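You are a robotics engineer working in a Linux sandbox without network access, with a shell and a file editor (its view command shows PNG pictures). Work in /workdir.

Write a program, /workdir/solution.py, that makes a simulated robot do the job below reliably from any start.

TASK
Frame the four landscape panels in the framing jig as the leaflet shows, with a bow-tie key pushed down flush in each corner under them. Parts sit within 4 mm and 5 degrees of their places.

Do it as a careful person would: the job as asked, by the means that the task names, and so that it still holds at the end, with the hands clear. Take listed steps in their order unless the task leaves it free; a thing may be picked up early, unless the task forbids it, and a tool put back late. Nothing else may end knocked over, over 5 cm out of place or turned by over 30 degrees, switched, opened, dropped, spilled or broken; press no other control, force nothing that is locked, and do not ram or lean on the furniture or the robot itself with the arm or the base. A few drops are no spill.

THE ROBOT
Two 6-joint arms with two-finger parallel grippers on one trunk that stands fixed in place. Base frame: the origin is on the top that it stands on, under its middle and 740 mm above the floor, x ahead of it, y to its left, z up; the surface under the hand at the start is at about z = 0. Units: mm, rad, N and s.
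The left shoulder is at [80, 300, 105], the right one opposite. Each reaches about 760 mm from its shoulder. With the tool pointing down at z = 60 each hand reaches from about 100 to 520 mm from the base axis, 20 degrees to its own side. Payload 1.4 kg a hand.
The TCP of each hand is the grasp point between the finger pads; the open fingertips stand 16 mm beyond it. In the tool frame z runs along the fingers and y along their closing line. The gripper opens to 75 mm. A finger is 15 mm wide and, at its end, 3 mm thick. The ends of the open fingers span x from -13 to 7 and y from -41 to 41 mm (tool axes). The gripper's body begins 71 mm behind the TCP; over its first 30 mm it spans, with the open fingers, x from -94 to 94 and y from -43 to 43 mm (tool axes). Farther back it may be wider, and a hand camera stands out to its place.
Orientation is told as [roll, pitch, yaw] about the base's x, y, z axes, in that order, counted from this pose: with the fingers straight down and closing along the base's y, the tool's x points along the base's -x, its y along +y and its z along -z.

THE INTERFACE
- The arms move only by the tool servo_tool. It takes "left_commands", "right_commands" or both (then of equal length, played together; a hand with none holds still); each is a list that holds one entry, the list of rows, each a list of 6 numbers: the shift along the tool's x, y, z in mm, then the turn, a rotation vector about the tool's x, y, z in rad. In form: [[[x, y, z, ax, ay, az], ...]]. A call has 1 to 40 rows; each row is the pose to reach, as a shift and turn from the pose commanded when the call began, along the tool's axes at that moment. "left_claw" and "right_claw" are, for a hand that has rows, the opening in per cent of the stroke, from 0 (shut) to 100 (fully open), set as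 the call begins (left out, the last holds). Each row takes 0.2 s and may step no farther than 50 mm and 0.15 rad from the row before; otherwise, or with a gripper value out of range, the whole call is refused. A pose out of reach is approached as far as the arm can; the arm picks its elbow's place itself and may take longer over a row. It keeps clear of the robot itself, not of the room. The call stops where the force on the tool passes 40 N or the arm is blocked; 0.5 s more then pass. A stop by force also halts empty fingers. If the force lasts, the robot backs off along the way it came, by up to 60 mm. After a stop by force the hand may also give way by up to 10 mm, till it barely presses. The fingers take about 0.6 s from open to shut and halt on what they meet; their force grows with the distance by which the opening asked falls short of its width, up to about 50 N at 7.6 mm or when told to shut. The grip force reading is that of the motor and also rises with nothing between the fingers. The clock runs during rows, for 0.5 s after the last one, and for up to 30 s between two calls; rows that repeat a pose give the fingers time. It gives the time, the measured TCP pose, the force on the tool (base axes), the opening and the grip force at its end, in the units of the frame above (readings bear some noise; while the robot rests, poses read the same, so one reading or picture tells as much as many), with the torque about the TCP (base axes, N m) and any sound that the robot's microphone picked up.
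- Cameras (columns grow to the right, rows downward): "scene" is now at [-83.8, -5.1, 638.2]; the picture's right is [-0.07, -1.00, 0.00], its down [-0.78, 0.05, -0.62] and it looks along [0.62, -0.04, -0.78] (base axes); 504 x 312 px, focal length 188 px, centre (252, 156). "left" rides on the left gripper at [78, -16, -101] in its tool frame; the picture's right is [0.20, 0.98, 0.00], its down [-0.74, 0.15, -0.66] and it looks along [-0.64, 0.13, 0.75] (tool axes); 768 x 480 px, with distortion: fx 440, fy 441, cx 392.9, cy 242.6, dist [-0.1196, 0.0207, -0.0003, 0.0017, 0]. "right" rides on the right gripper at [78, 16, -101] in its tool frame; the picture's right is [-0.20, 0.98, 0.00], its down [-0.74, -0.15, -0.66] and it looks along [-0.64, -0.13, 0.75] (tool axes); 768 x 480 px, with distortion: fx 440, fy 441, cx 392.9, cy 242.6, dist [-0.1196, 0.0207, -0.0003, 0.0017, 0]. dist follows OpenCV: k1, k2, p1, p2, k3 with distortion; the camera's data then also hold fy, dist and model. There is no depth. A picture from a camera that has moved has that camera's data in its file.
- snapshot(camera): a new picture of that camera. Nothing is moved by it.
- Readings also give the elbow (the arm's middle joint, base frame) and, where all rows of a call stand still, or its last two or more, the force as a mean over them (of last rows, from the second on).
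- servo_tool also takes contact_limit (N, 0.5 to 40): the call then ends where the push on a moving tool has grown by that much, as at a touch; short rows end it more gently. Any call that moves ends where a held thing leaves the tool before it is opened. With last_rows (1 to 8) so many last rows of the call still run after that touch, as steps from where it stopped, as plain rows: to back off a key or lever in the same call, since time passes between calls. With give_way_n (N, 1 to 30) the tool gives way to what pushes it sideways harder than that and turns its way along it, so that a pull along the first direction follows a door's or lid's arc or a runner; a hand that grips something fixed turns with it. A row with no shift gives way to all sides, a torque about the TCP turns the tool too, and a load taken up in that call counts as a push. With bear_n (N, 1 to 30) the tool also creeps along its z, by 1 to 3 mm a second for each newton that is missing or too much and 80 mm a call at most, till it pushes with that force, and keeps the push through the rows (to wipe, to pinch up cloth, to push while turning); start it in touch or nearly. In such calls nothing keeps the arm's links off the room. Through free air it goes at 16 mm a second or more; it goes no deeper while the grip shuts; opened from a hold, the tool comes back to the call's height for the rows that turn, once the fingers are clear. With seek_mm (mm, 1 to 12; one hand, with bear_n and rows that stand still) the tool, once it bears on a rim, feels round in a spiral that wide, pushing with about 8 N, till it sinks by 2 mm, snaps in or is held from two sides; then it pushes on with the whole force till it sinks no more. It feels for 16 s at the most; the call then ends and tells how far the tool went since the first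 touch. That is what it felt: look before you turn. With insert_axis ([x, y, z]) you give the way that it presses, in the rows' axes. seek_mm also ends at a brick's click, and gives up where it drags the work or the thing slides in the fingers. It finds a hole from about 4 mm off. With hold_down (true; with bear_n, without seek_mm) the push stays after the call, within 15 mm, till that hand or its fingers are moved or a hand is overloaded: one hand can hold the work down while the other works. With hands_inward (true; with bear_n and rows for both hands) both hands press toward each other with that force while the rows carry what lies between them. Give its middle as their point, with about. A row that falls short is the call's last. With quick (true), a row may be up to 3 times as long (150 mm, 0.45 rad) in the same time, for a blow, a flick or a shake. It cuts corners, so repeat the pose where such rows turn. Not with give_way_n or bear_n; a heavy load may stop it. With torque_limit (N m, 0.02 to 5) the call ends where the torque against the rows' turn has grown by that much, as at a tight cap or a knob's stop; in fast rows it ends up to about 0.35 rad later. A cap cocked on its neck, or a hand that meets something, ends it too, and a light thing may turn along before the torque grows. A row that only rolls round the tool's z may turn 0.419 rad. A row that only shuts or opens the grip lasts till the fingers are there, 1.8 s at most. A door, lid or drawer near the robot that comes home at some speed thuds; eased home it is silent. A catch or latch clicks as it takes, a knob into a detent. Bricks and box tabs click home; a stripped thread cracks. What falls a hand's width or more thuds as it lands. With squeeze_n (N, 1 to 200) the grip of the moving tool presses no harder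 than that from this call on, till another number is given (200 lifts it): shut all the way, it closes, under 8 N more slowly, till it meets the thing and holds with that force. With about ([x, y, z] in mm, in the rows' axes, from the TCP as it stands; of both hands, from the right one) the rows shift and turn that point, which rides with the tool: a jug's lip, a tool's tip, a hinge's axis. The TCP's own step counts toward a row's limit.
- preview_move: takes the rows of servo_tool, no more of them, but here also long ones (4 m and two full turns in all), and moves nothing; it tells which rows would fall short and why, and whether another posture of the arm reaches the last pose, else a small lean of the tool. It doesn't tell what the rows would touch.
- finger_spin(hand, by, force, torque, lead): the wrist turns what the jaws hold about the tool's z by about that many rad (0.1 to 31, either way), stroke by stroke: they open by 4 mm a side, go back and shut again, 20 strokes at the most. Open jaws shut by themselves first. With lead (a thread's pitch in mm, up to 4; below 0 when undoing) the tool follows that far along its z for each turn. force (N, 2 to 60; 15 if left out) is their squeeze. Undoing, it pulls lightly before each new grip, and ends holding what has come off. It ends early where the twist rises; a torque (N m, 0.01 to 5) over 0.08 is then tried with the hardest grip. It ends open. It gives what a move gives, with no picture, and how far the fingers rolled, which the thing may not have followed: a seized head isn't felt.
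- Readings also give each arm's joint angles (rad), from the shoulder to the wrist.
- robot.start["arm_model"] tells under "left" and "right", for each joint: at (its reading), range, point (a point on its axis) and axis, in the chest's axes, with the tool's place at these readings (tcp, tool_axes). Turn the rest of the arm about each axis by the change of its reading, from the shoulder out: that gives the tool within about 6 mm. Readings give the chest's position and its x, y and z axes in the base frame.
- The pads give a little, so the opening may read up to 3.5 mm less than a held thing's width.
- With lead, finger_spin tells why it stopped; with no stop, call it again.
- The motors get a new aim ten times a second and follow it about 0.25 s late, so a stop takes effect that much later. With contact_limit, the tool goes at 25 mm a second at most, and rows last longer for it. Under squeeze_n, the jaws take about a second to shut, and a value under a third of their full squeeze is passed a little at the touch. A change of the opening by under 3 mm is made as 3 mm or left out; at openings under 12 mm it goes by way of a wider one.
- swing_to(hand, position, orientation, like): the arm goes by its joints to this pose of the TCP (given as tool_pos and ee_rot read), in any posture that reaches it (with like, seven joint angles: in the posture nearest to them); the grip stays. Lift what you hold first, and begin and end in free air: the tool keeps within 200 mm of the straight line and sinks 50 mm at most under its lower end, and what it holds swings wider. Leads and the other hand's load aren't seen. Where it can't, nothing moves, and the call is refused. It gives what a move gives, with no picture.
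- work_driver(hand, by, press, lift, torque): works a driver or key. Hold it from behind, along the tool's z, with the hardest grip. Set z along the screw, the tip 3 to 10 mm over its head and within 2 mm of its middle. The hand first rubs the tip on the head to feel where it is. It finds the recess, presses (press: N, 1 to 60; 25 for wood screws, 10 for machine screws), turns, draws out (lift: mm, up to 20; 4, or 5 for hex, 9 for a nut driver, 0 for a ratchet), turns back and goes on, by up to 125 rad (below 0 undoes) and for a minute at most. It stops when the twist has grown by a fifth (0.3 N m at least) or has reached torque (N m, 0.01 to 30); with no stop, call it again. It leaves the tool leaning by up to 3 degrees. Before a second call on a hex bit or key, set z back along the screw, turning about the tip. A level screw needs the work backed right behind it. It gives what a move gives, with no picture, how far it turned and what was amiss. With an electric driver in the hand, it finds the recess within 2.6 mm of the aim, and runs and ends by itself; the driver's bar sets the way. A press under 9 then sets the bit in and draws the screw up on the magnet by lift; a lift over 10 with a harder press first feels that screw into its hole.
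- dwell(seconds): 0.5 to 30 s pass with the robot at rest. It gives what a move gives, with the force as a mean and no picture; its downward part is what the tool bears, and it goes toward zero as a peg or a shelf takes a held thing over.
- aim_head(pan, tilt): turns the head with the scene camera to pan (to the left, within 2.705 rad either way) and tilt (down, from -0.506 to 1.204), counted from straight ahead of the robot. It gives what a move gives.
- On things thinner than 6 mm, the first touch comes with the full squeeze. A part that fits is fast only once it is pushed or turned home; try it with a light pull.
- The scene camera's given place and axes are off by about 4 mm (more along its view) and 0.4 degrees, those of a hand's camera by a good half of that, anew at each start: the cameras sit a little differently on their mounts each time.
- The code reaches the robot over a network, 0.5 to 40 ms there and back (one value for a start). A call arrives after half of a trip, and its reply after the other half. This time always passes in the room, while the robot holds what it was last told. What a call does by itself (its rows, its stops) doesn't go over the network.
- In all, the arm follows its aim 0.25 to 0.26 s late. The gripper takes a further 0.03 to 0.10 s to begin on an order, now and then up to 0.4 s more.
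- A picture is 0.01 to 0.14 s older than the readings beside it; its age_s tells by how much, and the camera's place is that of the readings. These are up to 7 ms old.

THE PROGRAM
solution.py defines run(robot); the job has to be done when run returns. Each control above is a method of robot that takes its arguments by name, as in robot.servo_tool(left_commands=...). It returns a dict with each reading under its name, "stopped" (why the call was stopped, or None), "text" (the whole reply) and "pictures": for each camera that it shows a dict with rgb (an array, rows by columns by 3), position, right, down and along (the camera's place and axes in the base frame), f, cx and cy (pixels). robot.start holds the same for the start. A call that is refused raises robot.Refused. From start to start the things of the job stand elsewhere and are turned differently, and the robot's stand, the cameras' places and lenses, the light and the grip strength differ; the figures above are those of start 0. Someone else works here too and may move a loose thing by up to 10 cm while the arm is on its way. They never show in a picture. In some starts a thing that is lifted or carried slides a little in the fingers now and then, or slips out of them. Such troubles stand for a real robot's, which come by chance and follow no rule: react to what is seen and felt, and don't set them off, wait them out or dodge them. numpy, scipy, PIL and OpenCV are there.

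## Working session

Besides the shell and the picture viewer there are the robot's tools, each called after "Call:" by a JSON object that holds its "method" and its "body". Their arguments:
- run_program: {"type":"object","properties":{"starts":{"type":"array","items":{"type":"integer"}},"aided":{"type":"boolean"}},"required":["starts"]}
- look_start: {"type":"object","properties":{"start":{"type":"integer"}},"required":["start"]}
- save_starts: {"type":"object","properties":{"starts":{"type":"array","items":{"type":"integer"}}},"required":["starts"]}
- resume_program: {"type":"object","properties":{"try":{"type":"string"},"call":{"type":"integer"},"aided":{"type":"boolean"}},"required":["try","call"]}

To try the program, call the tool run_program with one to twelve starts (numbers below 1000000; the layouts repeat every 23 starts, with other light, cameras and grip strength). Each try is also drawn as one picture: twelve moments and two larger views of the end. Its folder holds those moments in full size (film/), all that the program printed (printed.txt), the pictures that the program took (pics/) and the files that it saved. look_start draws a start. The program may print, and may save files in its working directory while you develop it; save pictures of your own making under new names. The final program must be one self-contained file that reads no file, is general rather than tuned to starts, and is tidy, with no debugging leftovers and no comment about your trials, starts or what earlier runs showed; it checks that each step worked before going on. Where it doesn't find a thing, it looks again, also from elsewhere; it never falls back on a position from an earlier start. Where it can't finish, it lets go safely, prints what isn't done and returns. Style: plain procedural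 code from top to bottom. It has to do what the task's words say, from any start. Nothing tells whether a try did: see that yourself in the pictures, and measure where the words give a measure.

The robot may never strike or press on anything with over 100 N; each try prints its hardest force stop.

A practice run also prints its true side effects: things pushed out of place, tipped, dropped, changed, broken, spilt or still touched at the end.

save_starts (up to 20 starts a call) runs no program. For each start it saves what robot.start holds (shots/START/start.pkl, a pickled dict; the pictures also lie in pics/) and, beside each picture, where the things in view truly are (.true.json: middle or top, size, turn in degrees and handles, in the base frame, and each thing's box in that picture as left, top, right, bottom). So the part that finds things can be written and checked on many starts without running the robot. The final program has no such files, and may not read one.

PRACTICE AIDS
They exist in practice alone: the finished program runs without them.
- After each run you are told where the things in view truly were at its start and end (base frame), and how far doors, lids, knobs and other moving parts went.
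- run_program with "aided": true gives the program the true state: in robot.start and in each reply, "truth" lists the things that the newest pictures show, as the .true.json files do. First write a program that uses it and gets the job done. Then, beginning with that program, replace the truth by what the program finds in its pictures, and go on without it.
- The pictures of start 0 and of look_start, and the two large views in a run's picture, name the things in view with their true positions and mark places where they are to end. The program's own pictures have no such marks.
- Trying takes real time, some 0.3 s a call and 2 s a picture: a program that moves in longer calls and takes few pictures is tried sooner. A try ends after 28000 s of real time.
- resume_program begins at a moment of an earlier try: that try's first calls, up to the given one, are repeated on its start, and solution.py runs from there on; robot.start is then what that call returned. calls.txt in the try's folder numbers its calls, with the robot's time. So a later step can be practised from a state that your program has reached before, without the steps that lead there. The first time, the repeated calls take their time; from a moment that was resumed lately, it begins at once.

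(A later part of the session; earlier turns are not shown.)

View /workdir/pics/m1.png

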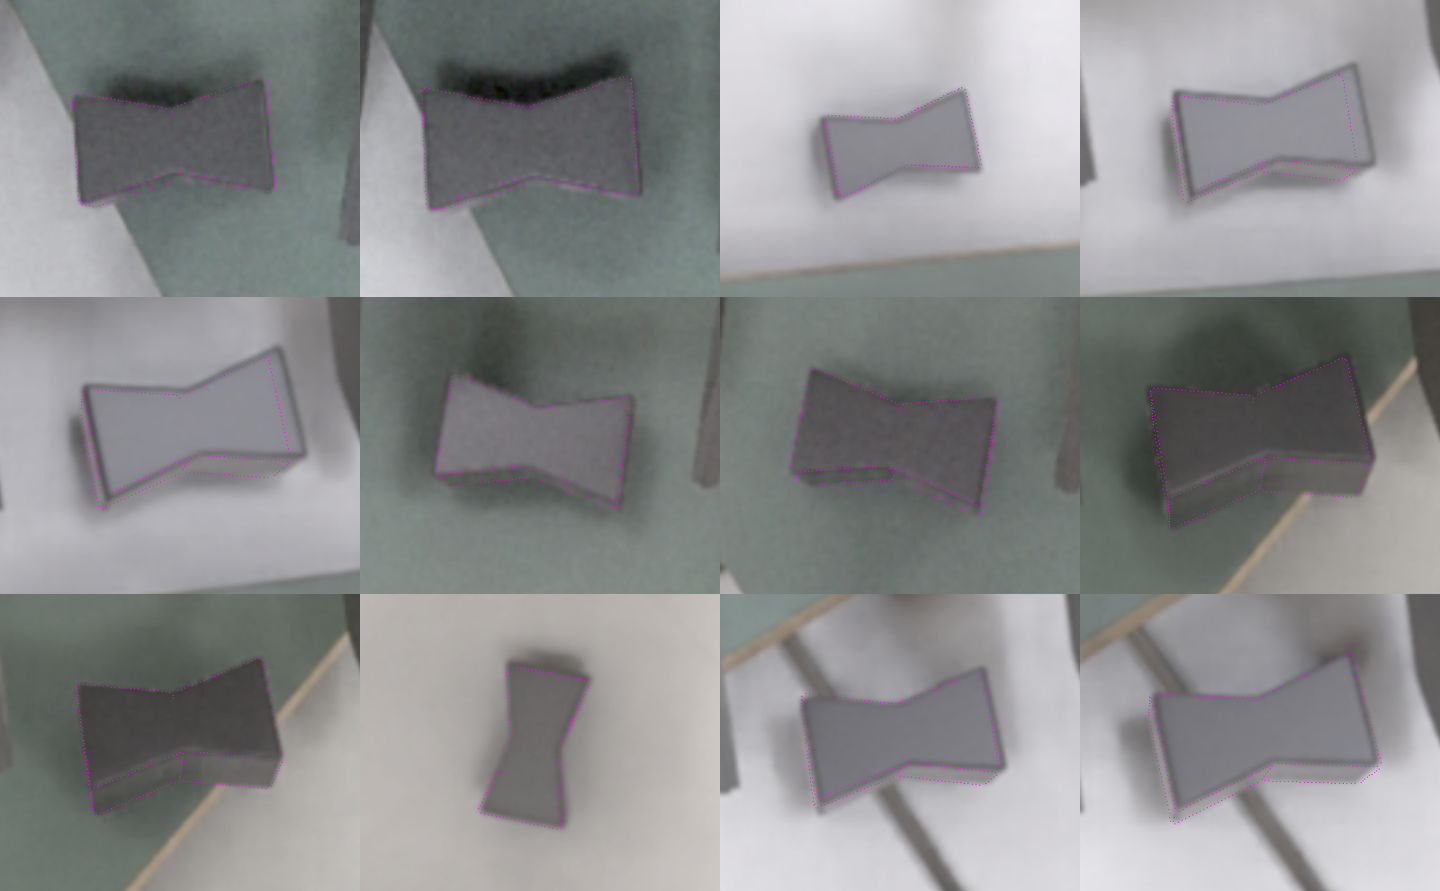

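```bash
cd /workdir; wc -l src/*.py; cat src/s1_geom.py src/s2_vis.py
```

```text
   191 src/dbg.py
   305 src/s1_geom.py
   251 src/s2_vis.py
   304 src/s3_world.py
   315 src/s4_move.py
   232 src/s5_plan.py
   225 src/s6_find.py
   153 src/s7_hands.py
   265 src/s8_task.py
  2241 total
"""Frame four landscape panels: rails into the jig, bow-tie keys into the corners, panels onto the pegs.

Parts are found by fitting their known shapes to the pictures. The same fits calibrate the arms and
steer every pick and placement. Units are mm and rad; a pose is a 4 x 4 matrix in the base frame.
"""
import itertools

import numpy as np
from PIL import Image, ImageDraw
from scipy import ndimage
from scipy.spatial import ConvexHull
from scipy.spatial.transform import Rotation

# ---------------------------------------------------------------- poses

UP = np.array([0.0, 0.0, 1.0])
DOWNWARD = np.diag([-1.0, 1.0, -1.0])


def unit(vector):
    return np.asarray(vector) / (np.linalg.norm(vector) + 1e-30)


def turn(vector):
    angle = np.linalg.norm(vector)
    x, y, z = unit(vector)
    cross = np.array([[0, -z, y], [z, 0, -x], [-y, x, 0]])
    return np.eye(3) + np.sin(angle) * cross + (1 - np.cos(angle)) * cross @ cross


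def turn_of(matrix):
    return Rotation.from_matrix(matrix[:3, :3]).as_rotvec()


def pose(position=(0, 0, 0), rotation=np.eye(3)):
    result = np.eye(4)
    result[:3, :3], result[:3, 3] = rotation, position
    return result


def level(x, y, z, yaw=0.0):
    return pose([x, y, z], turn(UP * yaw))


def inverse(frame):
    return pose(-frame[:3, :3].T @ frame[:3, 3], frame[:3, :3].T)


def apply(frame, points):
    return np.asarray(points) @ frame[:3, :3].T + frame[:3, 3]


def yaw_of(frame):
    return np.arctan2(frame[1, 0] - frame[0, 1], frame[0, 0] + frame[1, 1])


def tilt_of(frame):
    return np.arccos(np.clip(frame[2, 2], -1, 1))


def wrap(angle):
    return (angle + np.pi) % (2 * np.pi) - np.pi


def moved(frame, shift=(0, 0, 0), twist=(0, 0, 0), about=None):
    """The frame turned about a point (its own origin if none is given) and shifted, in base axes."""
    about = frame[:3, 3] if about is None else about
    rotation = turn(twist)
    return pose(about + shift - rotation @ about, rotation) @ frame


def change(start, end):
    """The shift and twist that take one frame to another."""
    return np.r_[end[:3, 3] - start[:3, 3], turn_of(end[:3, :3] @ start[:3, :3].T)]


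def distance(a, b):
    return np.linalg.norm(a[:3, 3] - b[:3, 3])


# ---------------------------------------------------------------- arm kinematics

SIDE = {'left': 1, 'right': -1}
JOINT_LOW = np.array([-2.583, -1.536, 0.035, -1.536, 0.035, -2.059])
JOINT_HIGH = np.array([3.019, 2.059, 3.054, 1.536, 3.107, 2.059])


def arm_base(hand):
    return np.array([60.0, 300 * SIDE[hand], 0])


def chain(hand, joints):
    """The tool pose, and a point and the direction of every joint axis."""
    side = SIDE[hand]
    points = arm_base(hand) + [[0, 0, 0], [20, 0, 105], [20, 0, 369], [-40, 0, 614], [-40, 0, 688], [-40, 0, 688]]
    axes = np.array([[0, 0, -side], [0, 1, 0], [0, 1, 0], [0, 1, 0], [-side, 0, 0], [0, 1, 0.0]])
    frame = np.eye(4)
    for i, angle in enumerate(joints):
        rotation = turn(axes[i] * angle)
        step = pose(points[i] - rotation @ points[i], rotation)
        points[i], axes[i] = apply(frame, points[i]), frame[:3, :3] @ axes[i]
        frame = frame @ step
    return frame @ pose([64, 133.7 * side, 688], [[1, 0, 0], [0, 0, -side], [0, side, 0]]), points, axes


def forward(hand, joints):
    return chain(hand, joints)[0]


def wrist_of(tool):
    return apply(tool, [-44, 0, -166.3])


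def joints_for(hand, tool):
    """Joint angles for a tool pose, or None if it is beyond reach."""
    side, x_axis, z_axis = SIDE[hand], tool[:3, 0], tool[:3, 2]
    wrist = wrist_of(tool) - arm_base(hand)
    azimuth = np.arctan2(wrist[1], wrist[0])
    outward = np.array([np.cos(azimuth), np.sin(azimuth), 0])
    swing = np.arccos(np.clip(-side * (z_axis[1] * outward[0] - z_axis[0] * outward[1]), -1, 1))
    slope = np.arctan2(z_axis @ outward, z_axis[2]) % (2 * np.pi)
    out, high = np.hypot(*wrist[:2]) - 20 - 74 * np.sin(slope), wrist[2] - 105 - 74 * np.cos(slope)
    upper, lower = 264, np.hypot(60, 245)
    cosine = (out ** 2 + high ** 2 - upper ** 2 - lower ** 2) / (2 * upper * lower)
    if abs(cosine) > 1:
        return None
    bend = np.arccos(cosine)
    shoulder = np.arctan2(out, high) - np.arctan2(lower * np.sin(bend), upper + lower * cosine)
    elbow = bend + np.arctan2(60, 245)
    hinge = np.cos(slope) * outward - np.sin(slope) * UP
    roll = -side * np.arctan2(-hinge @ tool[:3, 1], hinge @ x_axis)
    return np.array([-side * azimuth, shoulder, elbow, slope - shoulder - elbow, swing, roll])


def tool_pose(position, yaw, pitch=0.0):
    return pose(position, turn(UP * yaw) @ turn([0, pitch, 0]) @ DOWNWARD)


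# ---------------------------------------------------------------- shapes

PLATE_TOP, BOARD_TOP, LEDGE_TOP, RAIL_TOP, PANEL_TOP, KEY_TOP = 13.6, 9.0, 18.0, 36.0, 24.0, 15.0
RAIL_HALF = {'long': 143.0, 'short': 98.0}
WALL, NOTCH_AT = 9.8, 43.6
FINGER_TIP = 15.0
PANEL_ORDER = ('green', 'yellow', 'orange', 'blue')
PANEL_PITCH = 63.2
ORDER = ('long', 'short', 'key') + PANEL_ORDER
SUPPORTS = ('jig', 'board')
DECKS = dict(jig=(162, 117, PLATE_TOP), board=(145, 155, BOARD_TOP), **{kind: (25, 76, PANEL_TOP) for kind in PANEL_ORDER},
             **{kind: (half - 20, 24, LEDGE_TOP) for kind, half in RAIL_HALF.items()})
PATCHES = {  # place along the panel, half width and colour of each patch of its picture
    'green': [(-64, 22, (50, 105, 52)), (-26, 22, (95, 155, 68)), (14, 22, (180, 212, 150)), (66, 22, (180, 210, 152))],
    'yellow': [(-68, 22, (150, 130, 40)), (-30, 22, (210, 168, 40)), (52, 7, (215, 115, 55)), (24, 22, (235, 224, 145))],
    'orange': [(-62, 22, (135, 50, 35)), (-10, 22, (212, 122, 50)), (42, 7, (165, 48, 45)), (67, 22, (228, 180, 135))],
    'blue': [(-68, 22, (58, 86, 148)), (-40, 22, (103, 153, 208)), (0, 12, (226, 232, 240)), (66, 22, (168, 196, 224))],
}
RAIL_COLOUR, BLOCK_COLOUR = (138, 93, 45), (195, 160, 118)
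PLATE_COLOUR, BOARD_COLOUR, KEY_COLOUR = (68, 70, 74), (72, 96, 84), (22, 22, 22)


def ring_of(points):
    return list(zip(points, np.roll(points, -1, axis=0)))


def lifted(outline, z):
    return np.c_[np.array(outline, float), np.full(len(outline), z)]


def prism(outline, low, high):
    return np.r_[lifted(outline, low), lifted(outline, high)]


def prism_edges(corners):
    low, high = np.split(corners, 2)
    return ring_of(low) + ring_of(high) + list(zip(low, high))


def box(x, y, low, high):
    return prism([(x, y), (-x, y), (-x, -y), (x, -y)], low, high)


def planes_of(solids):
    """Face equations of convex solids, padded to one array."""
    faces = [np.unique(ConvexHull(solid).equations.round(5), axis=0) for solid in solids]
    most = max(map(len, faces))
    return np.array([face[np.arange(most) % len(face)] for face in faces])


def placed_planes(shape, frame):
    return shape['planes'] @ inverse(frame)


def gap_to(planes, points):
    """Roughly the distance of each point from the nearest solid; negative inside."""
    return (planes[..., :3] @ points.T + planes[..., 3:]).max(1).min(0)


def hidden(planes, eye, points, slack=0.25):
    """Which points are hidden from the eye by one of the solids."""
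    at_eye = (planes[..., :3] @ eye + planes[..., 3] + slack)[..., None]
    at_point = planes[..., :3] @ points.T + planes[..., 3:] + slack
    share = at_eye / np.where(at_eye == at_point, 1e-9, at_eye - at_point)
    enter = np.where(at_eye > 0, np.where(at_point > 0, 2, share), 0).max(1)
    leave = np.where((at_eye <= 0) & (at_point > 0), share, 1).min(1)
    return (enter < leave).any(0)


def scatter(corners, count, margin=0.0):
    low, high = corners.min(0) - margin, corners.max(0) + margin
    return low + (high - low) * (np.arange(1, count + 1)[:, None] * [0.8191725, 0.6710436, 0.5497005] % 1)


def make_shape(solids, edges, paint, margin):
    """Solids and edges, points of known colour, and points just outside that should not have it."""
    planes, corners = planes_of(solids), np.vstack(solids)
    inside = np.vstack([points for points, _ in paint])
    tint = np.concatenate([np.full(len(points), i) for i, (points, _) in enumerate(paint)])
    around = scatter(corners, 20000, margin)
    gap = gap_to(planes, around)
    around = around[(gap > margin / 5) & (gap < margin) & (around[:, 2] > 0) & (around[:, 2] < corners[:, 2].max())][:300]
    nearest = np.linalg.norm(around[:, None] - inside, axis=2).argmin(1)
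    return dict(solids=solids, planes=planes, corners=corners, edges=np.array(edges, float), inside=inside, around=around,
                colours=[colour for _, colour in paint], inside_tint=tint, around_tint=tint[nearest])


def filling(solids, count):
    points = scatter(np.vstack(solids), 20000)
    return points[gap_to(planes_of(solids), points) < -0.3][:count]


def rim(x, y, z, count):
    points = scatter(box(x - 2, y - 2, z, z), 10 * count)
    return points[(abs(points[:, 0]) > x - 14) | (abs(points[:, 1]) > y - 14)][:count]


def jig_shape():
    profile = [(0, PLATE_TOP), (11.5, PLATE_TOP), (11.5, 26), (2.4, 26), (0, 20)]
    blocks = []
    for sx, sy in itertools.product((1, -1), repeat=2):
        blocks.append(np.array([(sx * x, sy * (99.3 + out), z) for x in (103.4, 139.5) for out, z in profile]))
        blocks.append(np.array([(sx * (144.3 + out), sy * y, z) for y in (58.4, 94.5) for out, z in profile]))
    plate = box(*DECKS['jig'][:2], 0, PLATE_TOP)
    edges = ring_of(plate[4:]) + [edge for block in blocks for edge in prism_edges(block)]
    dark = rim(*DECKS['jig'], 300)
    dark = dark[gap_to(planes_of(blocks), dark) > 5][:120]
    wood = np.vstack([filling([block], 14) for block in blocks])
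    return make_shape([plate] + blocks, edges, [(dark, PLATE_COLOUR), (wood, BLOCK_COLOUR)], 10)


def board_shape():
    slab = box(*DECKS['board'][:2], 0, BOARD_TOP)
    return make_shape([slab], ring_of(slab[4:]), [(rim(*DECKS['board'], 200), BOARD_COLOUR)], 12)


def rail_shape(half):
    """A mitred rail along x: the wall at y = -24, the ledge inward of it, half a bow-tie notch at each end."""
    def notch(end):
        steps = [(-4.5, 0), (-7.47, 12.25), (7.47, 12.25), (4.5, 0)]
        return [(end * (half - (NOTCH_AT + along + deep) / 2 ** 0.5), -24 + (NOTCH_AT + along - deep) / 2 ** 0.5)
                for along, deep in steps]
    inner, right, left = WALL - 24, notch(1), notch(-1)
    wall = [(half, -24), (half - WALL, inner), (WALL - half, inner), (-half, -24)]
    foot = [(half, -24), (half - 48, 24), (48 - half, 24), (-half, -24)]
    ledge = [wall[1]] + right + foot[1:3] + left[::-1] + [wall[2]]
    edges = ring_of(lifted(wall, RAIL_TOP)) + ring_of(lifted(ledge, LEDGE_TOP)) + ring_of(lifted(foot, 0))
    for outline, low, high in [(wall[::3], 0, RAIL_TOP), (wall[1:3], LEDGE_TOP, RAIL_TOP),
                               (foot[1:3], 0, LEDGE_TOP), (right + left, 3, LEDGE_TOP)]:
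        edges += list(zip(lifted(outline, low), lifted(outline, high)))
    parts = [[(right[1][0], inner), right[1], right[2], (right[2][0], 24), (left[2][0], 24), left[2], left[1], (left[1][0], inner)]]
    for cut, near, far in ((right, wall[1], foot[1]), (left, wall[2], foot[2])):
        parts += [[near, cut[0], cut[1], (cut[1][0], inner)], [cut[2], cut[3], far, (cut[2][0], 24)]]
    solids = [prism(wall, 0, RAIL_TOP), prism(foot, 0, 3)] + [prism(part, 0, LEDGE_TOP) for part in parts]
    return make_shape(solids, edges, [(filling(solids, 200), RAIL_COLOUR)], 8)


def key_shape():
    """The bow-tie key as it shows in pictures, where its rounded edges make it a little smaller than it is."""
    outline, low, high = [(11.75, 6.72), (0, 3.76), (-11.75, 6.72), (-11.75, -6.72), (0, -3.76), (11.75, -6.72)], 0.33, KEY_TOP - 0.33
    solids = [prism(outline[1:5], low, high), prism(outline[4:] + outline[:2], low, high)]
    return make_shape(solids, prism_edges(prism(outline, low, high)), [(filling(solids, 150), KEY_COLOUR)], 5)


def panel_shape(patches):
    """A panel along y, with its sun toward +y."""
    slab = box(25, 76, 0, PANEL_TOP)
    paint = [(scatter(box(half, 7, PANEL_TOP, PANEL_TOP), 2 * half + 6) + [0, y, 0], colour) for y, half, colour in patches]
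    return make_shape([slab], prism_edges(slab), paint, 8)


def finger_solids(width):
    """Both fingers in the tool frame at this opening, each in three tapering pieces."""
    sections = [(14, 6.1, -5.8, -0.15, 2.85), (-12.7, 6.2, -29.4, 0.7, 7.6), (-55, 6.4, -65.5, 3.4, 25.2), (-80, 6.4, -94, 3.4, 26)]
    solids = []
    for side in (1, -1):
        cuts = np.array([[(front, inner, z), (front, outer, z), (back, inner + 3, z), (back, inner, z)]
                         for z, front, back, inner, outer in sections])
        cuts[..., 1] = side * (cuts[..., 1] + width / 2)
        solids += [cuts[i:i + 2].reshape(-1, 3) for i in range(3)]
    return solids


SHAPES = dict(jig=jig_shape(), board=board_shape(), key=key_shape(),
              **{kind: rail_shape(half) for kind, half in RAIL_HALF.items()},
              **{kind: panel_shape(patches) for kind, patches in PATCHES.items()})


# ---------------------------------------------------------------- pictures

def project(view, points):
    """Pixels and depths of base-frame points."""
    local = (points - view['pose'][:3, 3].astype(points.dtype)) @ view['pose'][:3, :3].astype(points.dtype)
    depth = np.maximum(local[..., 2], 1)
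    x, y = local[..., 0] / depth, local[..., 1] / depth
    k1, k2, p1, p2, _ = view['dist']
    r2 = np.minimum(x * x + y * y, 3)
    gain = 1 + r2 * (k1 + r2 * k2)
    x, y = x * gain + 2 * p1 * x * y + p2 * (r2 + 2 * x * x), y * gain + 2 * p2 * x * y + p1 * (r2 + 2 * y * y)
    return np.stack([view['fx'] * x + view['cx'], view['fy'] * y + view['cy']], -1), depth


def cell_of(view, pixels):
    """Flat pixel indices; whatever lies outside lands on the border, which is never open."""
    rows, columns = view['open'].shape
    pixels = (pixels + 0.5).astype(np.int32)
    return np.clip(pixels[..., 1], 0, rows - 1) * columns + np.clip(pixels[..., 0], 0, columns - 1)


def in_sight(view, points):
    return view['open'].ravel()[cell_of(view, project(view, points)[0])]


def sample(image, pixels):
    rows, columns = image.shape[:2]
    x, y = np.clip(pixels[..., 0], 0, columns - 1.01), np.clip(pixels[..., 1], 0, rows - 1.01)
    index = y.astype(int) * columns + x.astype(int)
    a, b = (x % 1)[..., None].astype(np.float32), (y % 1)[..., None].astype(np.float32)
    flat = image.reshape(rows * columns, -1)
    top = flat[index] * (1 - a) + flat[index + 1] * a
    return top + (flat[index + columns] * (1 - a) + flat[index + columns + 1] * a - top) * b


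def white_of(rgb):
    """The colour of the table, which is the brightest grey thing that fills much of a picture."""
    pixels = rgb[::4, ::4].reshape(-1, 3).astype(float)
    grey = pixels[np.ptp(np.log(pixels + 8), axis=1) < 0.3]
    return np.median(grey[grey.sum(1) >= np.percentile(grey.sum(1), 65)], axis=0)


def tone_of(rgb):
    logs = np.log(np.asarray(rgb, np.float32) + 10)
    return logs[..., 0] - logs[..., 1], logs[..., 2] - logs[..., 1], logs[..., 1]


def make_view(picture, camera_pose, white):
    image = ndimage.gaussian_filter(picture['rgb'].astype(np.float32), (0.6, 0.6, 0))
    opened = np.zeros(image.shape[:2], bool)
    opened[3:-3, 3:-3] = True
    return dict(image=image, tone=tone_of(image * (200 / white)), open=opened, maps={}, pose=camera_pose,
                fx=float(picture['f']), fy=float(picture.get('fy', picture['f'])), cx=float(picture['cx']),
                cy=float(picture['cy']), dist=[float(k) for k in picture.get('dist', [0] * 5)])


def given_pose(picture):
    left, _, right = np.linalg.svd(np.array([picture['right'], picture['down'], picture['along']]).T)
    return pose(picture['position'], left @ right)


def cover(view, solids, margin):
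    """Closes the parts of the picture that show these convex solids."""
    mask = Image.new('L', view['open'].shape[::-1])
    for solid in solids:
        pixels, depth = project(view, solid)
        if depth.min() > 15:
            outline = [tuple(p) for p in pixels[ConvexHull(pixels, qhull_options='QJ').vertices].tolist()]
            ImageDraw.Draw(mask).polygon(outline, fill=1)
    view['open'] = view['open'] & (ndimage.maximum_filter(np.array(mask), 2 * margin + 1) == 0)


def likeness(view, colour):
    """For every pixel, from 0 to 1, how much it looks like this colour in some light."""
    if colour not in view['maps']:
        red, blue, light = (seen - wanted for seen, wanted in zip(view['tone'], tone_of(colour)))
        hue = np.array(tone_of(colour)[:2])
        strength = np.linalg.norm(hue)
        a, b = hue / strength if strength > 0 else (1, 0)
        if colour == KEY_COLOUR:
            light = np.maximum(light, 0) * 0.8
        misfit = (((red * a + blue * b) / (0.11 + 0.3 * strength)) ** 2
                  + ((blue * a - red * b) / (0.11 + 0.04 * strength)) ** 2 + (light / 0.6) ** 2)
        view['maps'][colour] = np.exp(-misfit / 2).ravel().astype(np.float32)
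    return view['maps'][colour]


def colour_match(view, shape, frame, shifts, screens=None):
    """For each shift, how well the colours fit the shape there, and how much of it is in sight."""
    eye, count = view['pose'][:3, 3], len(shape['inside'])
    points = apply(frame, np.r_[shape['inside'], shape['around']])
    keep = np.r_[np.ones(count, bool), ~hidden(placed_planes(shape, frame), eye, 2 * points[count:] - eye, -1)]
    if screens is not None:
        keep &= ~hidden(screens, eye, points)
    cells = cell_of(view, project(view, (points[keep] + shifts[:, None]).astype(np.float32))[0])
    tints = np.r_[shape['inside_tint'], shape['around_tint']][keep]
    alike = np.zeros(cells.shape, np.float32)
    for i, colour in enumerate(shape['colours']):
        alike[:, tints == i] = likeness(view, colour)[cells[:, tints == i]]
    seen, inner = view['open'].ravel()[cells], keep[:count].sum()
    means = [(alike[:, part] * seen[:, part]).sum(1) / (seen[:, part].sum(1) + 6) for part in (slice(inner), slice(inner, None))]
    return means[0] - 0.8 * means[1], seen[:, :inner].sum(1) / count


def grid(span, step):
    ticks = np.arange(-round(span / step), round(span / step) + 1) * step
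    return np.array([(x, y, 0) for x in ticks for y in ticks], float)


def scan(view, shape, frame, span, swing, screens=None):
    """The pose within this span and swing about the vertical at which the colours fit best, and that fit."""
    size = np.ptp(shape['corners'], axis=0).max()
    for step, pull in ((span / 6, 0.04), (span / 18, 0.01)):
        shifts, found = grid(span, step), []
        turns = int(np.ceil(swing / min(0.3, 3.5 * step / size)))
        for yaw in np.linspace(-swing, swing, 2 * turns + 1):
            turned = moved(frame, twist=UP * yaw)
            match, share = colour_match(view, shape, turned, shifts, screens)
            merit = match * np.sqrt(np.minimum(share + 0.3, 1)) - pull * ((shifts ** 2).sum(1) / span ** 2 + (yaw / (swing + 0.1)) ** 2)
            best = merit.argmax()
            found.append((merit[best], match[best], moved(turned, shifts[best])))
        _, match, frame = max(found, key=lambda entry: entry[0])
        span, swing = step, swing / max(turns, 1)
    return frame, match


def edge_points(view, edges, screens, spacing=4.0):
    """Points on the visible stretches of these base-frame edges, a few pixels apart, with their directions."""
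    ends, depth = project(view, edges)
    lengths = np.linalg.norm(edges[:, 1] - edges[:, 0], axis=1)
    extent = np.where(depth.min(1) > 30, np.linalg.norm(ends[:, 1] - ends[:, 0], axis=1), 600)
    counts = np.minimum((extent - 3) / spacing, 6 + extent / (2.5 * spacing)).clip(0, 70).astype(int)
    index = np.repeat(np.arange(len(edges)), counts)
    share = (np.arange(len(index)) - np.repeat(np.cumsum(counts) - counts, counts) + 1) / (counts[index] + 1)
    span = edges[index, 1] - edges[index, 0]
    points, directions = edges[index, 0] + span * share[:, None], span / lengths[index, None]
    keep = in_sight(view, points) & (project(view, points)[1] > 30)
    keep[keep] = ~hidden(screens, view['pose'][:3, 3], points[keep])
    return points[keep], directions[keep]


def edge_frames(view, points, directions):
    """For points on edges: their pixels, the directions along and across, and the pixels moved across per mm."""
    pixels = project(view, points)[0]
    slopes = np.stack([(project(view, points + 0.1 * axis)[0] - pixels) / 0.1 for axis in np.eye(3)], -1)
    along = np.einsum('nij,nj->ni', slopes, directions)
    along /= np.linalg.norm(along, axis=1, keepdims=True) + 1e-9
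    across = along[:, ::-1] * [-1, 1]
    return pixels, along, across, np.einsum('ni,nij->nj', across, slopes)


def edge_offsets(view, points, directions, reach):
    """How far across each model edge the picture's edge lies, how clear it is, and the pixels per mm of motion."""
    pixels, along, across, slopes = edge_frames(view, points, directions)
    steps = np.arange(-reach - 1.4, reach + 1.41, 0.7)
    line = pixels[:, None] + steps[:, None] * across[:, None]
    profile = sum(sample(view['image'], line + side * along[:, None]) for side in (-1.5, 0, 1.5)) / 3
    slope = np.linalg.norm(profile[:, 2:] - profile[:, :-2], axis=2)
    clear = slope[:, 1:-1] * 8 / np.sqrt(profile[:, 2:-2].mean(2) + 10)
    peaks = (slope[:, 1:-1] >= slope[:, :-2]) & (slope[:, 1:-1] > slope[:, 2:]) & view['open'].ravel()[cell_of(view, line[:, 2:-2])]
    merit = peaks * (np.minimum(clear, 14) + 0.05 * clear) * np.exp(-(steps[2:-2] / reach) ** 2)
    row, best = np.arange(len(points)), merit.argmax(1)
    before, peak, after = (slope[row, best + i] for i in range(3))
    offsets = steps[best + 2] + 0.35 * np.clip((before - after) / np.minimum(before - 2 * peak + after, -1e-6), -1, 1)
    return offsets, peaks[row, best] * np.clip((clear[row, best] - 2) / 7, 0, 1), slopes


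def stack_planes(groups):
    most = max(group.shape[1] for group in groups)
    return np.concatenate([group[:, np.arange(most) % group.shape[1]] for group in groups])


def screens_for(thing, others):
    """The solids that can hide a thing. Loose parts are taken a little larger, so that touching edges are left out."""
    groups = [placed_planes(other['shape'], other['pose']) - [0, 0, 0, 0 if other['kind'] in SUPPORTS else 1.7]
              for other in others if other is not thing and other['kind'] != 'board']
    return stack_planes(groups + [np.array([[[0, 0, 0, 1.0]]])])


def visible_edges(view, thing, others):
    screens = stack_planes([placed_planes(thing['shape'], thing['pose']), screens_for(thing, others)])
    return edge_points(view, apply(thing['pose'], thing['shape']['edges']), screens)


def fit_edges(view, things, priors, covariance, others=(), reaches=(7, 5, 4, 3, 2, 2)):
    """Moves the camera and the things, as far as the covariance about their priors allows, until the edges agree."""
    stiffness = np.linalg.inv(covariance + 1e-10 * np.eye(len(covariance)))
    for count, reach in enumerate(reaches):
        if count % 3 == 0:
            local = []
            for thing in things:
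                points, directions = visible_edges(view, thing, others)
                local.append((apply(inverse(thing['pose']), points), directions @ thing['pose'][:3, :3]))
            owner = np.concatenate([np.full(len(points), i) for i, (points, _) in enumerate(local)])
        frames = [view['pose']] + [thing['pose'] for thing in things]
        points = np.vstack([apply(frame, own[0]) for frame, own in zip(frames[1:], local)])
        directions = np.vstack([own[1] @ frame[:3, :3].T for frame, own in zip(frames[1:], local)])
        offsets, clear, slopes = edge_offsets(view, points, directions, reach)
        design = np.zeros((len(points), len(frames), 6))
        for i, frame in enumerate(frames):
            mine = owner == i - 1 if i else slice(None)
            design[mine, i] = np.c_[slopes[mine], np.cross(points[mine] - frame[:3, 3], slopes[mine])] * (1 if i else -1)
        design = design.reshape(len(points), len(covariance))
        pull = stiffness @ np.concatenate([change(frame, prior) for frame, prior in zip(frames, priors)])
        misses = offsets
        for _ in range(4):
            weights = clear / (1 + (misses / (0.25 * reach)) ** 2) ** 1.5
            information = (design.T * weights) @ design + stiffness
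            step = np.linalg.solve(information, (design.T * weights) @ offsets + pull)
            misses = offsets - design @ step
        frames = [moved(frame, own[:3], own[3:]) for frame, own in zip(frames, step.reshape(-1, 6))]
        view['pose'] = frames[0]
        for thing, frame in zip(things, frames[1:]):
            thing['pose'] = frame
    for i, thing in enumerate(things):
        agree, own = (clear * (abs(misses) < 1))[owner == i], slopes[owner == i]
        bearing = abs(own @ thing['pose'][:3, :2]) / (np.linalg.norm(own, axis=1, keepdims=True) + 1e-9)
        thing['support'], thing['agreement'] = agree.sum(), agree.sum() / (len(agree) + 5)
        thing['weakest'] = ((agree @ bearing + 2) / (bearing.sum(0) + 3)).min()
    return np.linalg.inv(information)


def clarity(view, pixels, along, across):
    """From 0 to 1, how clear an edge in this direction the picture has at each pixel."""
    sides = [sample(view['image'], pixels + side * way) for way in (across, along) for side in (1, -1)]
    contrast = np.linalg.norm(sides[0] - sides[1], axis=-1) - np.linalg.norm(sides[2] - sides[3], axis=-1)
    return np.clip((contrast * 6 / np.sqrt(sides[0].mean(-1) + 10) - 2) / 9, 0, 1)


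def slip_of(view, thing, others, span):
    """The shift along the thing's own x and y at which it fits the picture clearly better; mostly there is none."""
    points, directions = visible_edges(view, thing, others)
    _, along, across, slopes = edge_frames(view, points, directions)
    steps, slip = np.arange(-span, span + 0.1, 0.6), np.zeros(3)
    for axis in thing['pose'][:3, :2].T:
        bearing = abs(slopes @ axis) / (np.linalg.norm(slopes, axis=1) + 1e-9)
        keep, shifts = bearing > 0.2, steps[:, None] * axis + slip
        pixels = project(view, points[keep] + shifts[:, None])[0]
        weights = bearing[keep] * view['open'].ravel()[cell_of(view, pixels)]
        merit = (clarity(view, pixels, along[keep], across[keep]) * weights).sum(1) / (weights.sum(1) + 6) - 0.03 * (steps / span) ** 2
        merit += colour_match(view, thing['shape'], thing['pose'], shifts, screens_for(thing, others))[0]
        if merit.max() > merit[abs(steps) < 1].max() + 0.08:
            slip = shifts[merit.argmax()]
    return slip


def fit_alone(view, thing, give, others=(), reaches=(7, 5, 4, 3, 2, 2)):
    """Fits one thing with the camera held still."""
    fit_edges(dict(view), [thing], [view['pose'], thing['pose']], np.diag(np.r_[np.zeros(6), give] ** 2), others, reaches)
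```

```bash
cd /workdir; cat src/s3_world.py
```

```text
# ---------------------------------------------------------------- what is known about the arms and the parts

ARMS, THINGS, STATE = {}, [], {}
ARM_DOUBT = np.array([0.015, 0.02, 0.02, 0.025, 0.025, 0.06, 3, 3, 2])
PLAY = np.array([1.2, 1.2, 1.0, 0.005, 0.005, 0.004])
DRIFT = np.array([1, 1, 0.1, 0.001, 0.001, 0.008])
KEY_SIZE_DOUBT = 0.025
WORK_AREA = (20, 530, -720, 520)


class Trouble(Exception):
    """A step did not go as planned."""


def camera_mount(hand):
    side = SIDE[hand]
    axes = [[0.2028 * side, -0.7385, -0.6430], [0.9792, 0.1530 * side, 0.1332 * side], [0, -0.6566, 0.7542]]
    return pose([78.3, -16 * side, -100.3], Rotation.from_matrix(axes).as_matrix())


def read_pose(reply, hand):
    return pose(reply[hand + '_tool_pos'], Rotation.from_euler('xyz', reply[hand + '_ee_rot']).as_matrix() @ DOWNWARD)


def note_reading(reply):
    for hand, arm in ARMS.items():
        if hand + '_tool_pos' in reply:
            joints = joints_for(hand, read_pose(reply, hand))
            arm['joints'] = np.delete(reply[hand + '_joint angles'], 2) if joints is None else joints
            arm['width'], arm['squeeze'] = reply[hand + '_grip_width'], reply[hand + '_finger_force']


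def begin(robot):
    """Each arm has nine errors to be learnt: six joint offsets and a shift of its base."""
    THINGS.clear()
    STATE.update(covariance=np.diag(np.r_[ARM_DOUBT, ARM_DOUBT] ** 2), white={}, failed=[], daring=0, searches=0, surveyed=False)
    for i, hand in enumerate(SIDE):
        ARMS[hand] = dict(slot=np.arange(9) + 9 * i, errors=np.zeros(9), local=np.eye(4), mount=camera_mount(hand),
                          command=read_pose(robot.start, hand), lag=np.zeros(6), held=None, parked=False, adrift=False)
    note_reading(robot.start)


def tool_of(hand):
    """Where the tool truly is: the reading, the learnt errors and what the last picture showed beyond them."""
    arm = ARMS[hand]
    return arm['local'] @ moved(forward(hand, arm['joints'] + arm['errors'][:6]), arm['errors'][6:])


def motor_joints(hand, tool):
    """The readings at which the tool is truly at this pose."""
    arm = ARMS[hand]
    joints = joints_for(hand, moved(inverse(arm['local']) @ tool, -arm['errors'][6:]))
    if joints is None:
        raise Trouble('a pose is out of reach')
    return joints - arm['errors'][:6]


def add_thing(kind, frame, doubt):
    size = len(STATE['covariance'])
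    STATE['covariance'] = np.pad(STATE['covariance'], (0, 6))
    THINGS.append(dict(kind=kind, shape=SHAPES[kind], slot=np.arange(6) + size, placed=False))
    put(THINGS[-1], frame, doubt)
    return THINGS[-1]


def put(thing, frame, doubt):
    """Believes the thing to be at this pose, this surely, whatever was believed before."""
    slot, covariance = thing['slot'], STATE['covariance']
    covariance[slot], covariance[:, slot] = 0, 0
    covariance[slot, slot] = np.square(doubt)
    thing['pose'] = frame


def loosen(thing, doubt):
    STATE['covariance'][thing['slot'], thing['slot']] += np.square(doubt)


def forget(thing):
    THINGS[:] = [other for other in THINGS if other is not thing]


def resting(*kinds):
    held = [arm['held'] for arm in ARMS.values()]
    return [thing for thing in THINGS if (not kinds or thing['kind'] in kinds) and all(thing is not other for other in held)]


def solids_of(thing):
    return [apply(thing['pose'], solid) for solid in thing['shape']['solids']]


def middle_of(thing):
    corners = thing['shape']['corners']
    return apply(thing['pose'], (corners.min(0) + corners.max(0)) / 2)


def top_of(thing):
    return (thing['shape']['corners'] @ thing['pose'][2, :3]).max() + thing['pose'][2, 3]


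def floor_at(points):
    """The height of the table under each point, or of the board, plate, panel or ledge that lies level there."""
    heights = np.zeros(len(points))
    for thing in resting(*DECKS):
        over = (abs(apply(inverse(thing['pose']), points)[:, :2]) < DECKS[thing['kind']][:2]).all(1) & (tilt_of(thing['pose']) < 0.1)
        heights = np.maximum(heights, over * (thing['pose'][2, 3] + DECKS[thing['kind']][2]))
    return heights


def robot_solids(own=None):
    """Rough blocks around the post and the arms; of a camera's own arm only the base."""
    def link(a, b, radius):
        ball = radius * scatter(box(1, 1, -1, 1), 40)
        ball *= radius / np.linalg.norm(ball, axis=1, keepdims=True)
        return [np.r_[ball + a + (b - a) * i / 4, ball + a + (b - a) * (i + 1) / 4] for i in range(4)]
    solids = link(np.array([0.0, 0, 10]), np.array([-10.0, 0, 60]), 60) + link(np.array([-10.0, 0, 60]), np.array([-110.0, 0, 330]), 42)
    for hand, arm in ARMS.items():
        tool, points, _ = chain(hand, arm['joints'])
        solids += [box(46, 110, 0, 12) + arm_base(hand)] + link(points[0], points[1], 54)
        if hand != own:
            neck = apply(tool, [0, 0, -90])
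            solids += link(points[1], points[2], 36) + link(points[2], points[3], 48) + link(points[3], points[4], 45)
            solids += link(points[4], neck, 45) + link(apply(tool, [-70, 0, -90]), apply(tool, [85, 0, -105]), 45)
            solids += [apply(tool, solid) for solid in finger_solids(arm['width'])]
    return solids


def white_for(camera, picture):
    """The camera's colour cast is taken once, from a picture that shows much of the table."""
    return STATE['white'].setdefault(camera, white_of(picture['rgb']))


def scene_view(picture):
    view = make_view(picture, given_pose(picture), white_of(picture['rgb']))
    cover(view, robot_solids(), 1)
    return view


def calibrate_mount(robot, hand):
    """Finds where the camera sits on the hand from the outline of the open fingers."""
    picture = robot.snapshot(camera=hand)['pictures'][hand]
    solids = finger_solids(ARMS[hand]['width'])
    edges = [(piece[i], piece[i + 4]) for piece in solids[:2] + solids[3:5] for i in (1, 3)]
    edges += [(piece[0], piece[i]) for piece in solids[::3] for i in (1, 3)]
    fingers = dict(shape=dict(planes=planes_of(solids), edges=np.array(edges)), pose=np.eye(4))
    view = make_view(picture, camera_mount(hand), white_for(hand, picture))
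    view['open'][385:] = False
    dark = STATE['white'][hand].mean() * 0.42
    outline = dict(view, image=view['image'].max(2, keepdims=True).clip(dark, 1.4 * dark))
    doubt = np.diag(np.r_[4, 4, 4, 0.004, 0.004, 0.004, np.zeros(6)] ** 2)
    fit_edges(outline, [fingers], [camera_mount(hand), np.eye(4)], doubt, reaches=(30, 22, 15, 10, 6, 4))
    view['pose'] = outline['pose']
    fit_edges(view, [fingers], [camera_mount(hand), np.eye(4)], doubt, reaches=(4, 3, 2, 2))
    ARMS[hand]['mount'] = view['pose']
    return fingers['agreement'] > 0.6


def hand_view(robot, hand):
    """A new picture with the robot masked out. A held part is measured in the hand, then masked too."""
    arm = ARMS[hand]
    picture = robot.snapshot(camera=hand)['pictures'][hand]
    view = make_view(picture, arm['mount'], white_for(hand, picture))
    view['open'][400:] = False
    cover(view, finger_solids(arm['width']), 3)
    if arm['held'] is not None:
        measure_grip(view, arm['held'])
        cover(view, [apply(arm['held']['grip'], solid) for solid in arm['held']['shape']['solids']], 3)
    view['pose'] = tool_of(hand) @ arm['mount']
    cover(view, robot_solids(hand), 3)
    return view


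def measure_grip(view, thing):
    """Updates the pose of a held part in the tool frame. It can only slide and swing between the pads.

    A key is too small for the picture to tell its distance or its swing."""
    give, best = np.diag(np.r_[np.zeros(6), 1.0, 0.5, 1.0, 0.02, 0.04, 0.015] ** 2), None
    if thing['kind'] == 'key':
        ray = unit((thing['grip'][:3, 3] - view['pose'][:3, 3]) * [1, 0, 1])
        give[6:9, 6:9] -= np.outer(ray, ray)
        give[9:, 9:] /= 100
    for slide, sink in ((0, 0), (3, 0), (-3, 0), (0, 3), (-3, 4), (3, 4)):
        trial = dict(thing, pose=moved(thing['grip'], [slide, 0, sink]))
        fit_edges(dict(view), [trial], [view['pose'], thing['grip']], give)
        if best is None or trial['support'] > 1.15 * best['support']:
            best = trial
        if best['agreement'] > 0.7:
            break
    thing['agreement'] = best['agreement']
    if best['agreement'] > 0.35:
        thing['grip'] = best['pose']


def match_of(view, thing):
    match, share = colour_match(view, thing['shape'], thing['pose'], np.zeros((1, 3)), screens_for(thing, resting()))
    return match[0], share[0]


def anchored(thing):
    """The jig, once it is known, and what is seated in it do not go anywhere."""
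    return thing['placed'] or thing['kind'] == 'jig' and STATE['surveyed']


def fits_well(view, thing):
    colour = match_of(view, thing)[0]
    agreement, weakest = (0.55, 0.3) if anchored(thing) else (0.48, 0.38) if thing['kind'] == 'key' and colour > 0.3 else (0.55, 0.55)
    return thing['agreement'] > agreement and thing['weakest'] > weakest and colour > 0.12


def update(view, hand, wanted=()):
    """Fits the camera and all things in sight to one picture and folds the result into the beliefs."""
    arm, things = ARMS[hand], resting()
    tool, points, axes = chain(hand, arm['joints'] + arm['errors'][:6])
    expected = moved(tool, arm['errors'][6:]) @ arm['mount']
    for thing in things:
        thing['seen'] = False
        loosen(thing, DRIFT * (0.03 if thing['kind'] == 'jig' else 0.12 if thing['placed'] else 0.4))
    before = {id(thing): thing['pose'] for thing in things}
    camera_rows = np.zeros((6, len(STATE['covariance'])))
    camera_rows[:, arm['slot']] = np.c_[np.c_[np.cross(axes, expected[:3, 3] - points), axes].T, np.eye(6, 3)]
    sighted = [thing for thing in things if match_of(view, thing)[1] > 0.12
               and (np.linalg.norm(middle_of(thing) - view['pose'][:3, 3]) < 420 or thing['kind'] in SUPPORTS)]
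    for attempt in range(5):
        if not sighted:
            return
        rows = np.vstack([camera_rows] + [np.eye(camera_rows.shape[1])[thing['slot']] for thing in sighted])
        prior = rows @ STATE['covariance'] @ rows.T
        prior[:6, :6] += np.diag(PLAY ** 2)
        for i, thing in enumerate(sighted):
            blur = KEY_SIZE_DOUBT * (thing['pose'][:3, 3] - expected[:3, 3]) * (thing['kind'] == 'key')
            prior[6 * i + 6:6 * i + 9, 6 * i + 6:6 * i + 9] += np.outer(blur, blur)
        if attempt == 0:
            for i, thing in enumerate(sighted):
                line_up(view, thing, prior[np.ix_(*[np.r_[:6, 6 * i + 6:6 * i + 12]] * 2)], any(thing is other for other in wanted))
        priors = [expected] + [before[id(thing)] for thing in sighted]
        posterior = fit_edges(view, sighted, priors, prior, things)
        slips = [slip_of(view, thing, things, 9 if thing['kind'] == 'key' else 24)
                 if attempt < 2 and thing['weakest'] < 0.8 and not anchored(thing) else np.zeros(3) for thing in sighted]
        for thing, slip in zip(sighted, slips):
            thing['pose'] = moved(thing['pose'], slip)
            loosen(thing, np.r_[slip, 0, 0, np.linalg.norm(slip) / 300] * (0.3 if thing['kind'] == 'jig' else 1))
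        if np.any(slips):
            continue
        poor = [thing for thing in sighted if not fits_well(view, thing)]
        if not poor:
            break
        for thing in sighted if attempt == 4 else poor:
            thing['pose'] = before[id(thing)]
        sighted = [thing for thing in sighted if all(thing is not other for other in poor)]
    else:
        return
    frames = [view['pose']] + [thing['pose'] for thing in sighted]
    gain = STATE['covariance'] @ rows.T @ np.linalg.inv(prior + 1e-10 * np.eye(len(prior)))
    step = gain @ np.concatenate([change(a, b) for a, b in zip(priors, frames)])
    STATE['covariance'] -= gain @ (prior - posterior) @ gain.T
    for thing in things:
        thing['pose'] = moved(before[id(thing)], step[thing['slot'][:3]], step[thing['slot'][3:]])
    for other in ARMS.values():
        other['errors'] += step[other['slot']]
    for thing in sighted:
        thing['seen'] = True
    arm['local'] = np.eye(4)
    arm['local'] = view['pose'] @ inverse(tool_of(hand) @ arm['mount'])


def line_up(view, thing, covariance, wanted):
    """Shifts a thing onto its colours in the picture, unless its place there is known well enough already."""
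    lever = thing['pose'][:3, 3] - view['pose'][:3, 3]
    relative = np.c_[-np.eye(6), np.eye(6)]
    relative[:3, 3:6] = np.cross(np.eye(3), lever)
    doubt = np.sqrt(np.diag(relative @ covariance @ relative.T))
    if wanted and not anchored(thing) or doubt[:2].max() > 3:
        span, swing = np.clip(2.5 * doubt[:2].max(), 6, 24), np.clip(2.5 * doubt[5], 0.03, 0.4)
        thing['pose'] = scan(view, thing['shape'], thing['pose'], span, swing, screens_for(thing, resting()))[0]


def gauge(view, key):
    """The pose of a key that lies flat on one of its faces as this picture alone gives it, its distance told by its size."""
    ray, fits = middle_of(key) - view['pose'][:3, 3], []
    give = np.diag(np.r_[np.zeros(6), 2, 2, 2, 0.01, 0.01, 0.1] ** 2)
    give[6:9, 6:9] += 0.05 ** 2 * np.outer(ray, ray)
    for height in (0, BOARD_TOP, -BOARD_TOP):
        fits.append(dict(key, pose=moved(key['pose'], ray * height / ray[2])))
        fit_edges(dict(view), fits[-1:], [view['pose'], fits[-1]['pose']], give,
                  [other for other in resting() if other is not key], (5, 4, 3, 2, 2, 2))
    best = max(fits, key=lambda fit: fit['agreement'] - 0.01 * abs(fit['pose'][2, 3] - key['pose'][2, 3]))
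    return best['pose'] if best['agreement'] > 0.6 and abs(key['pose'][2, :3]).max() > 0.989 else key['pose']


def astray(view):
    """Whether the frame fills much of the picture, yet is not found where it should be."""
    fixed = [thing for thing in resting('jig', *RAIL_HALF) if anchored(thing)]
    return not any(thing['seen'] for thing in fixed) and any(match_of(view, thing)[1] > 0.4 for thing in fixed)


def look(robot, hand, *wanted):
    view, slot = hand_view(robot, hand), ARMS[hand]['slot']
    start = view['pose']
    update(view, hand, wanted)
    if astray(view):
        STATE['covariance'][slot, slot] += (ARM_DOUBT / 2) ** 2
        view['pose'] = start
        update(view, hand, wanted)
    return view
```

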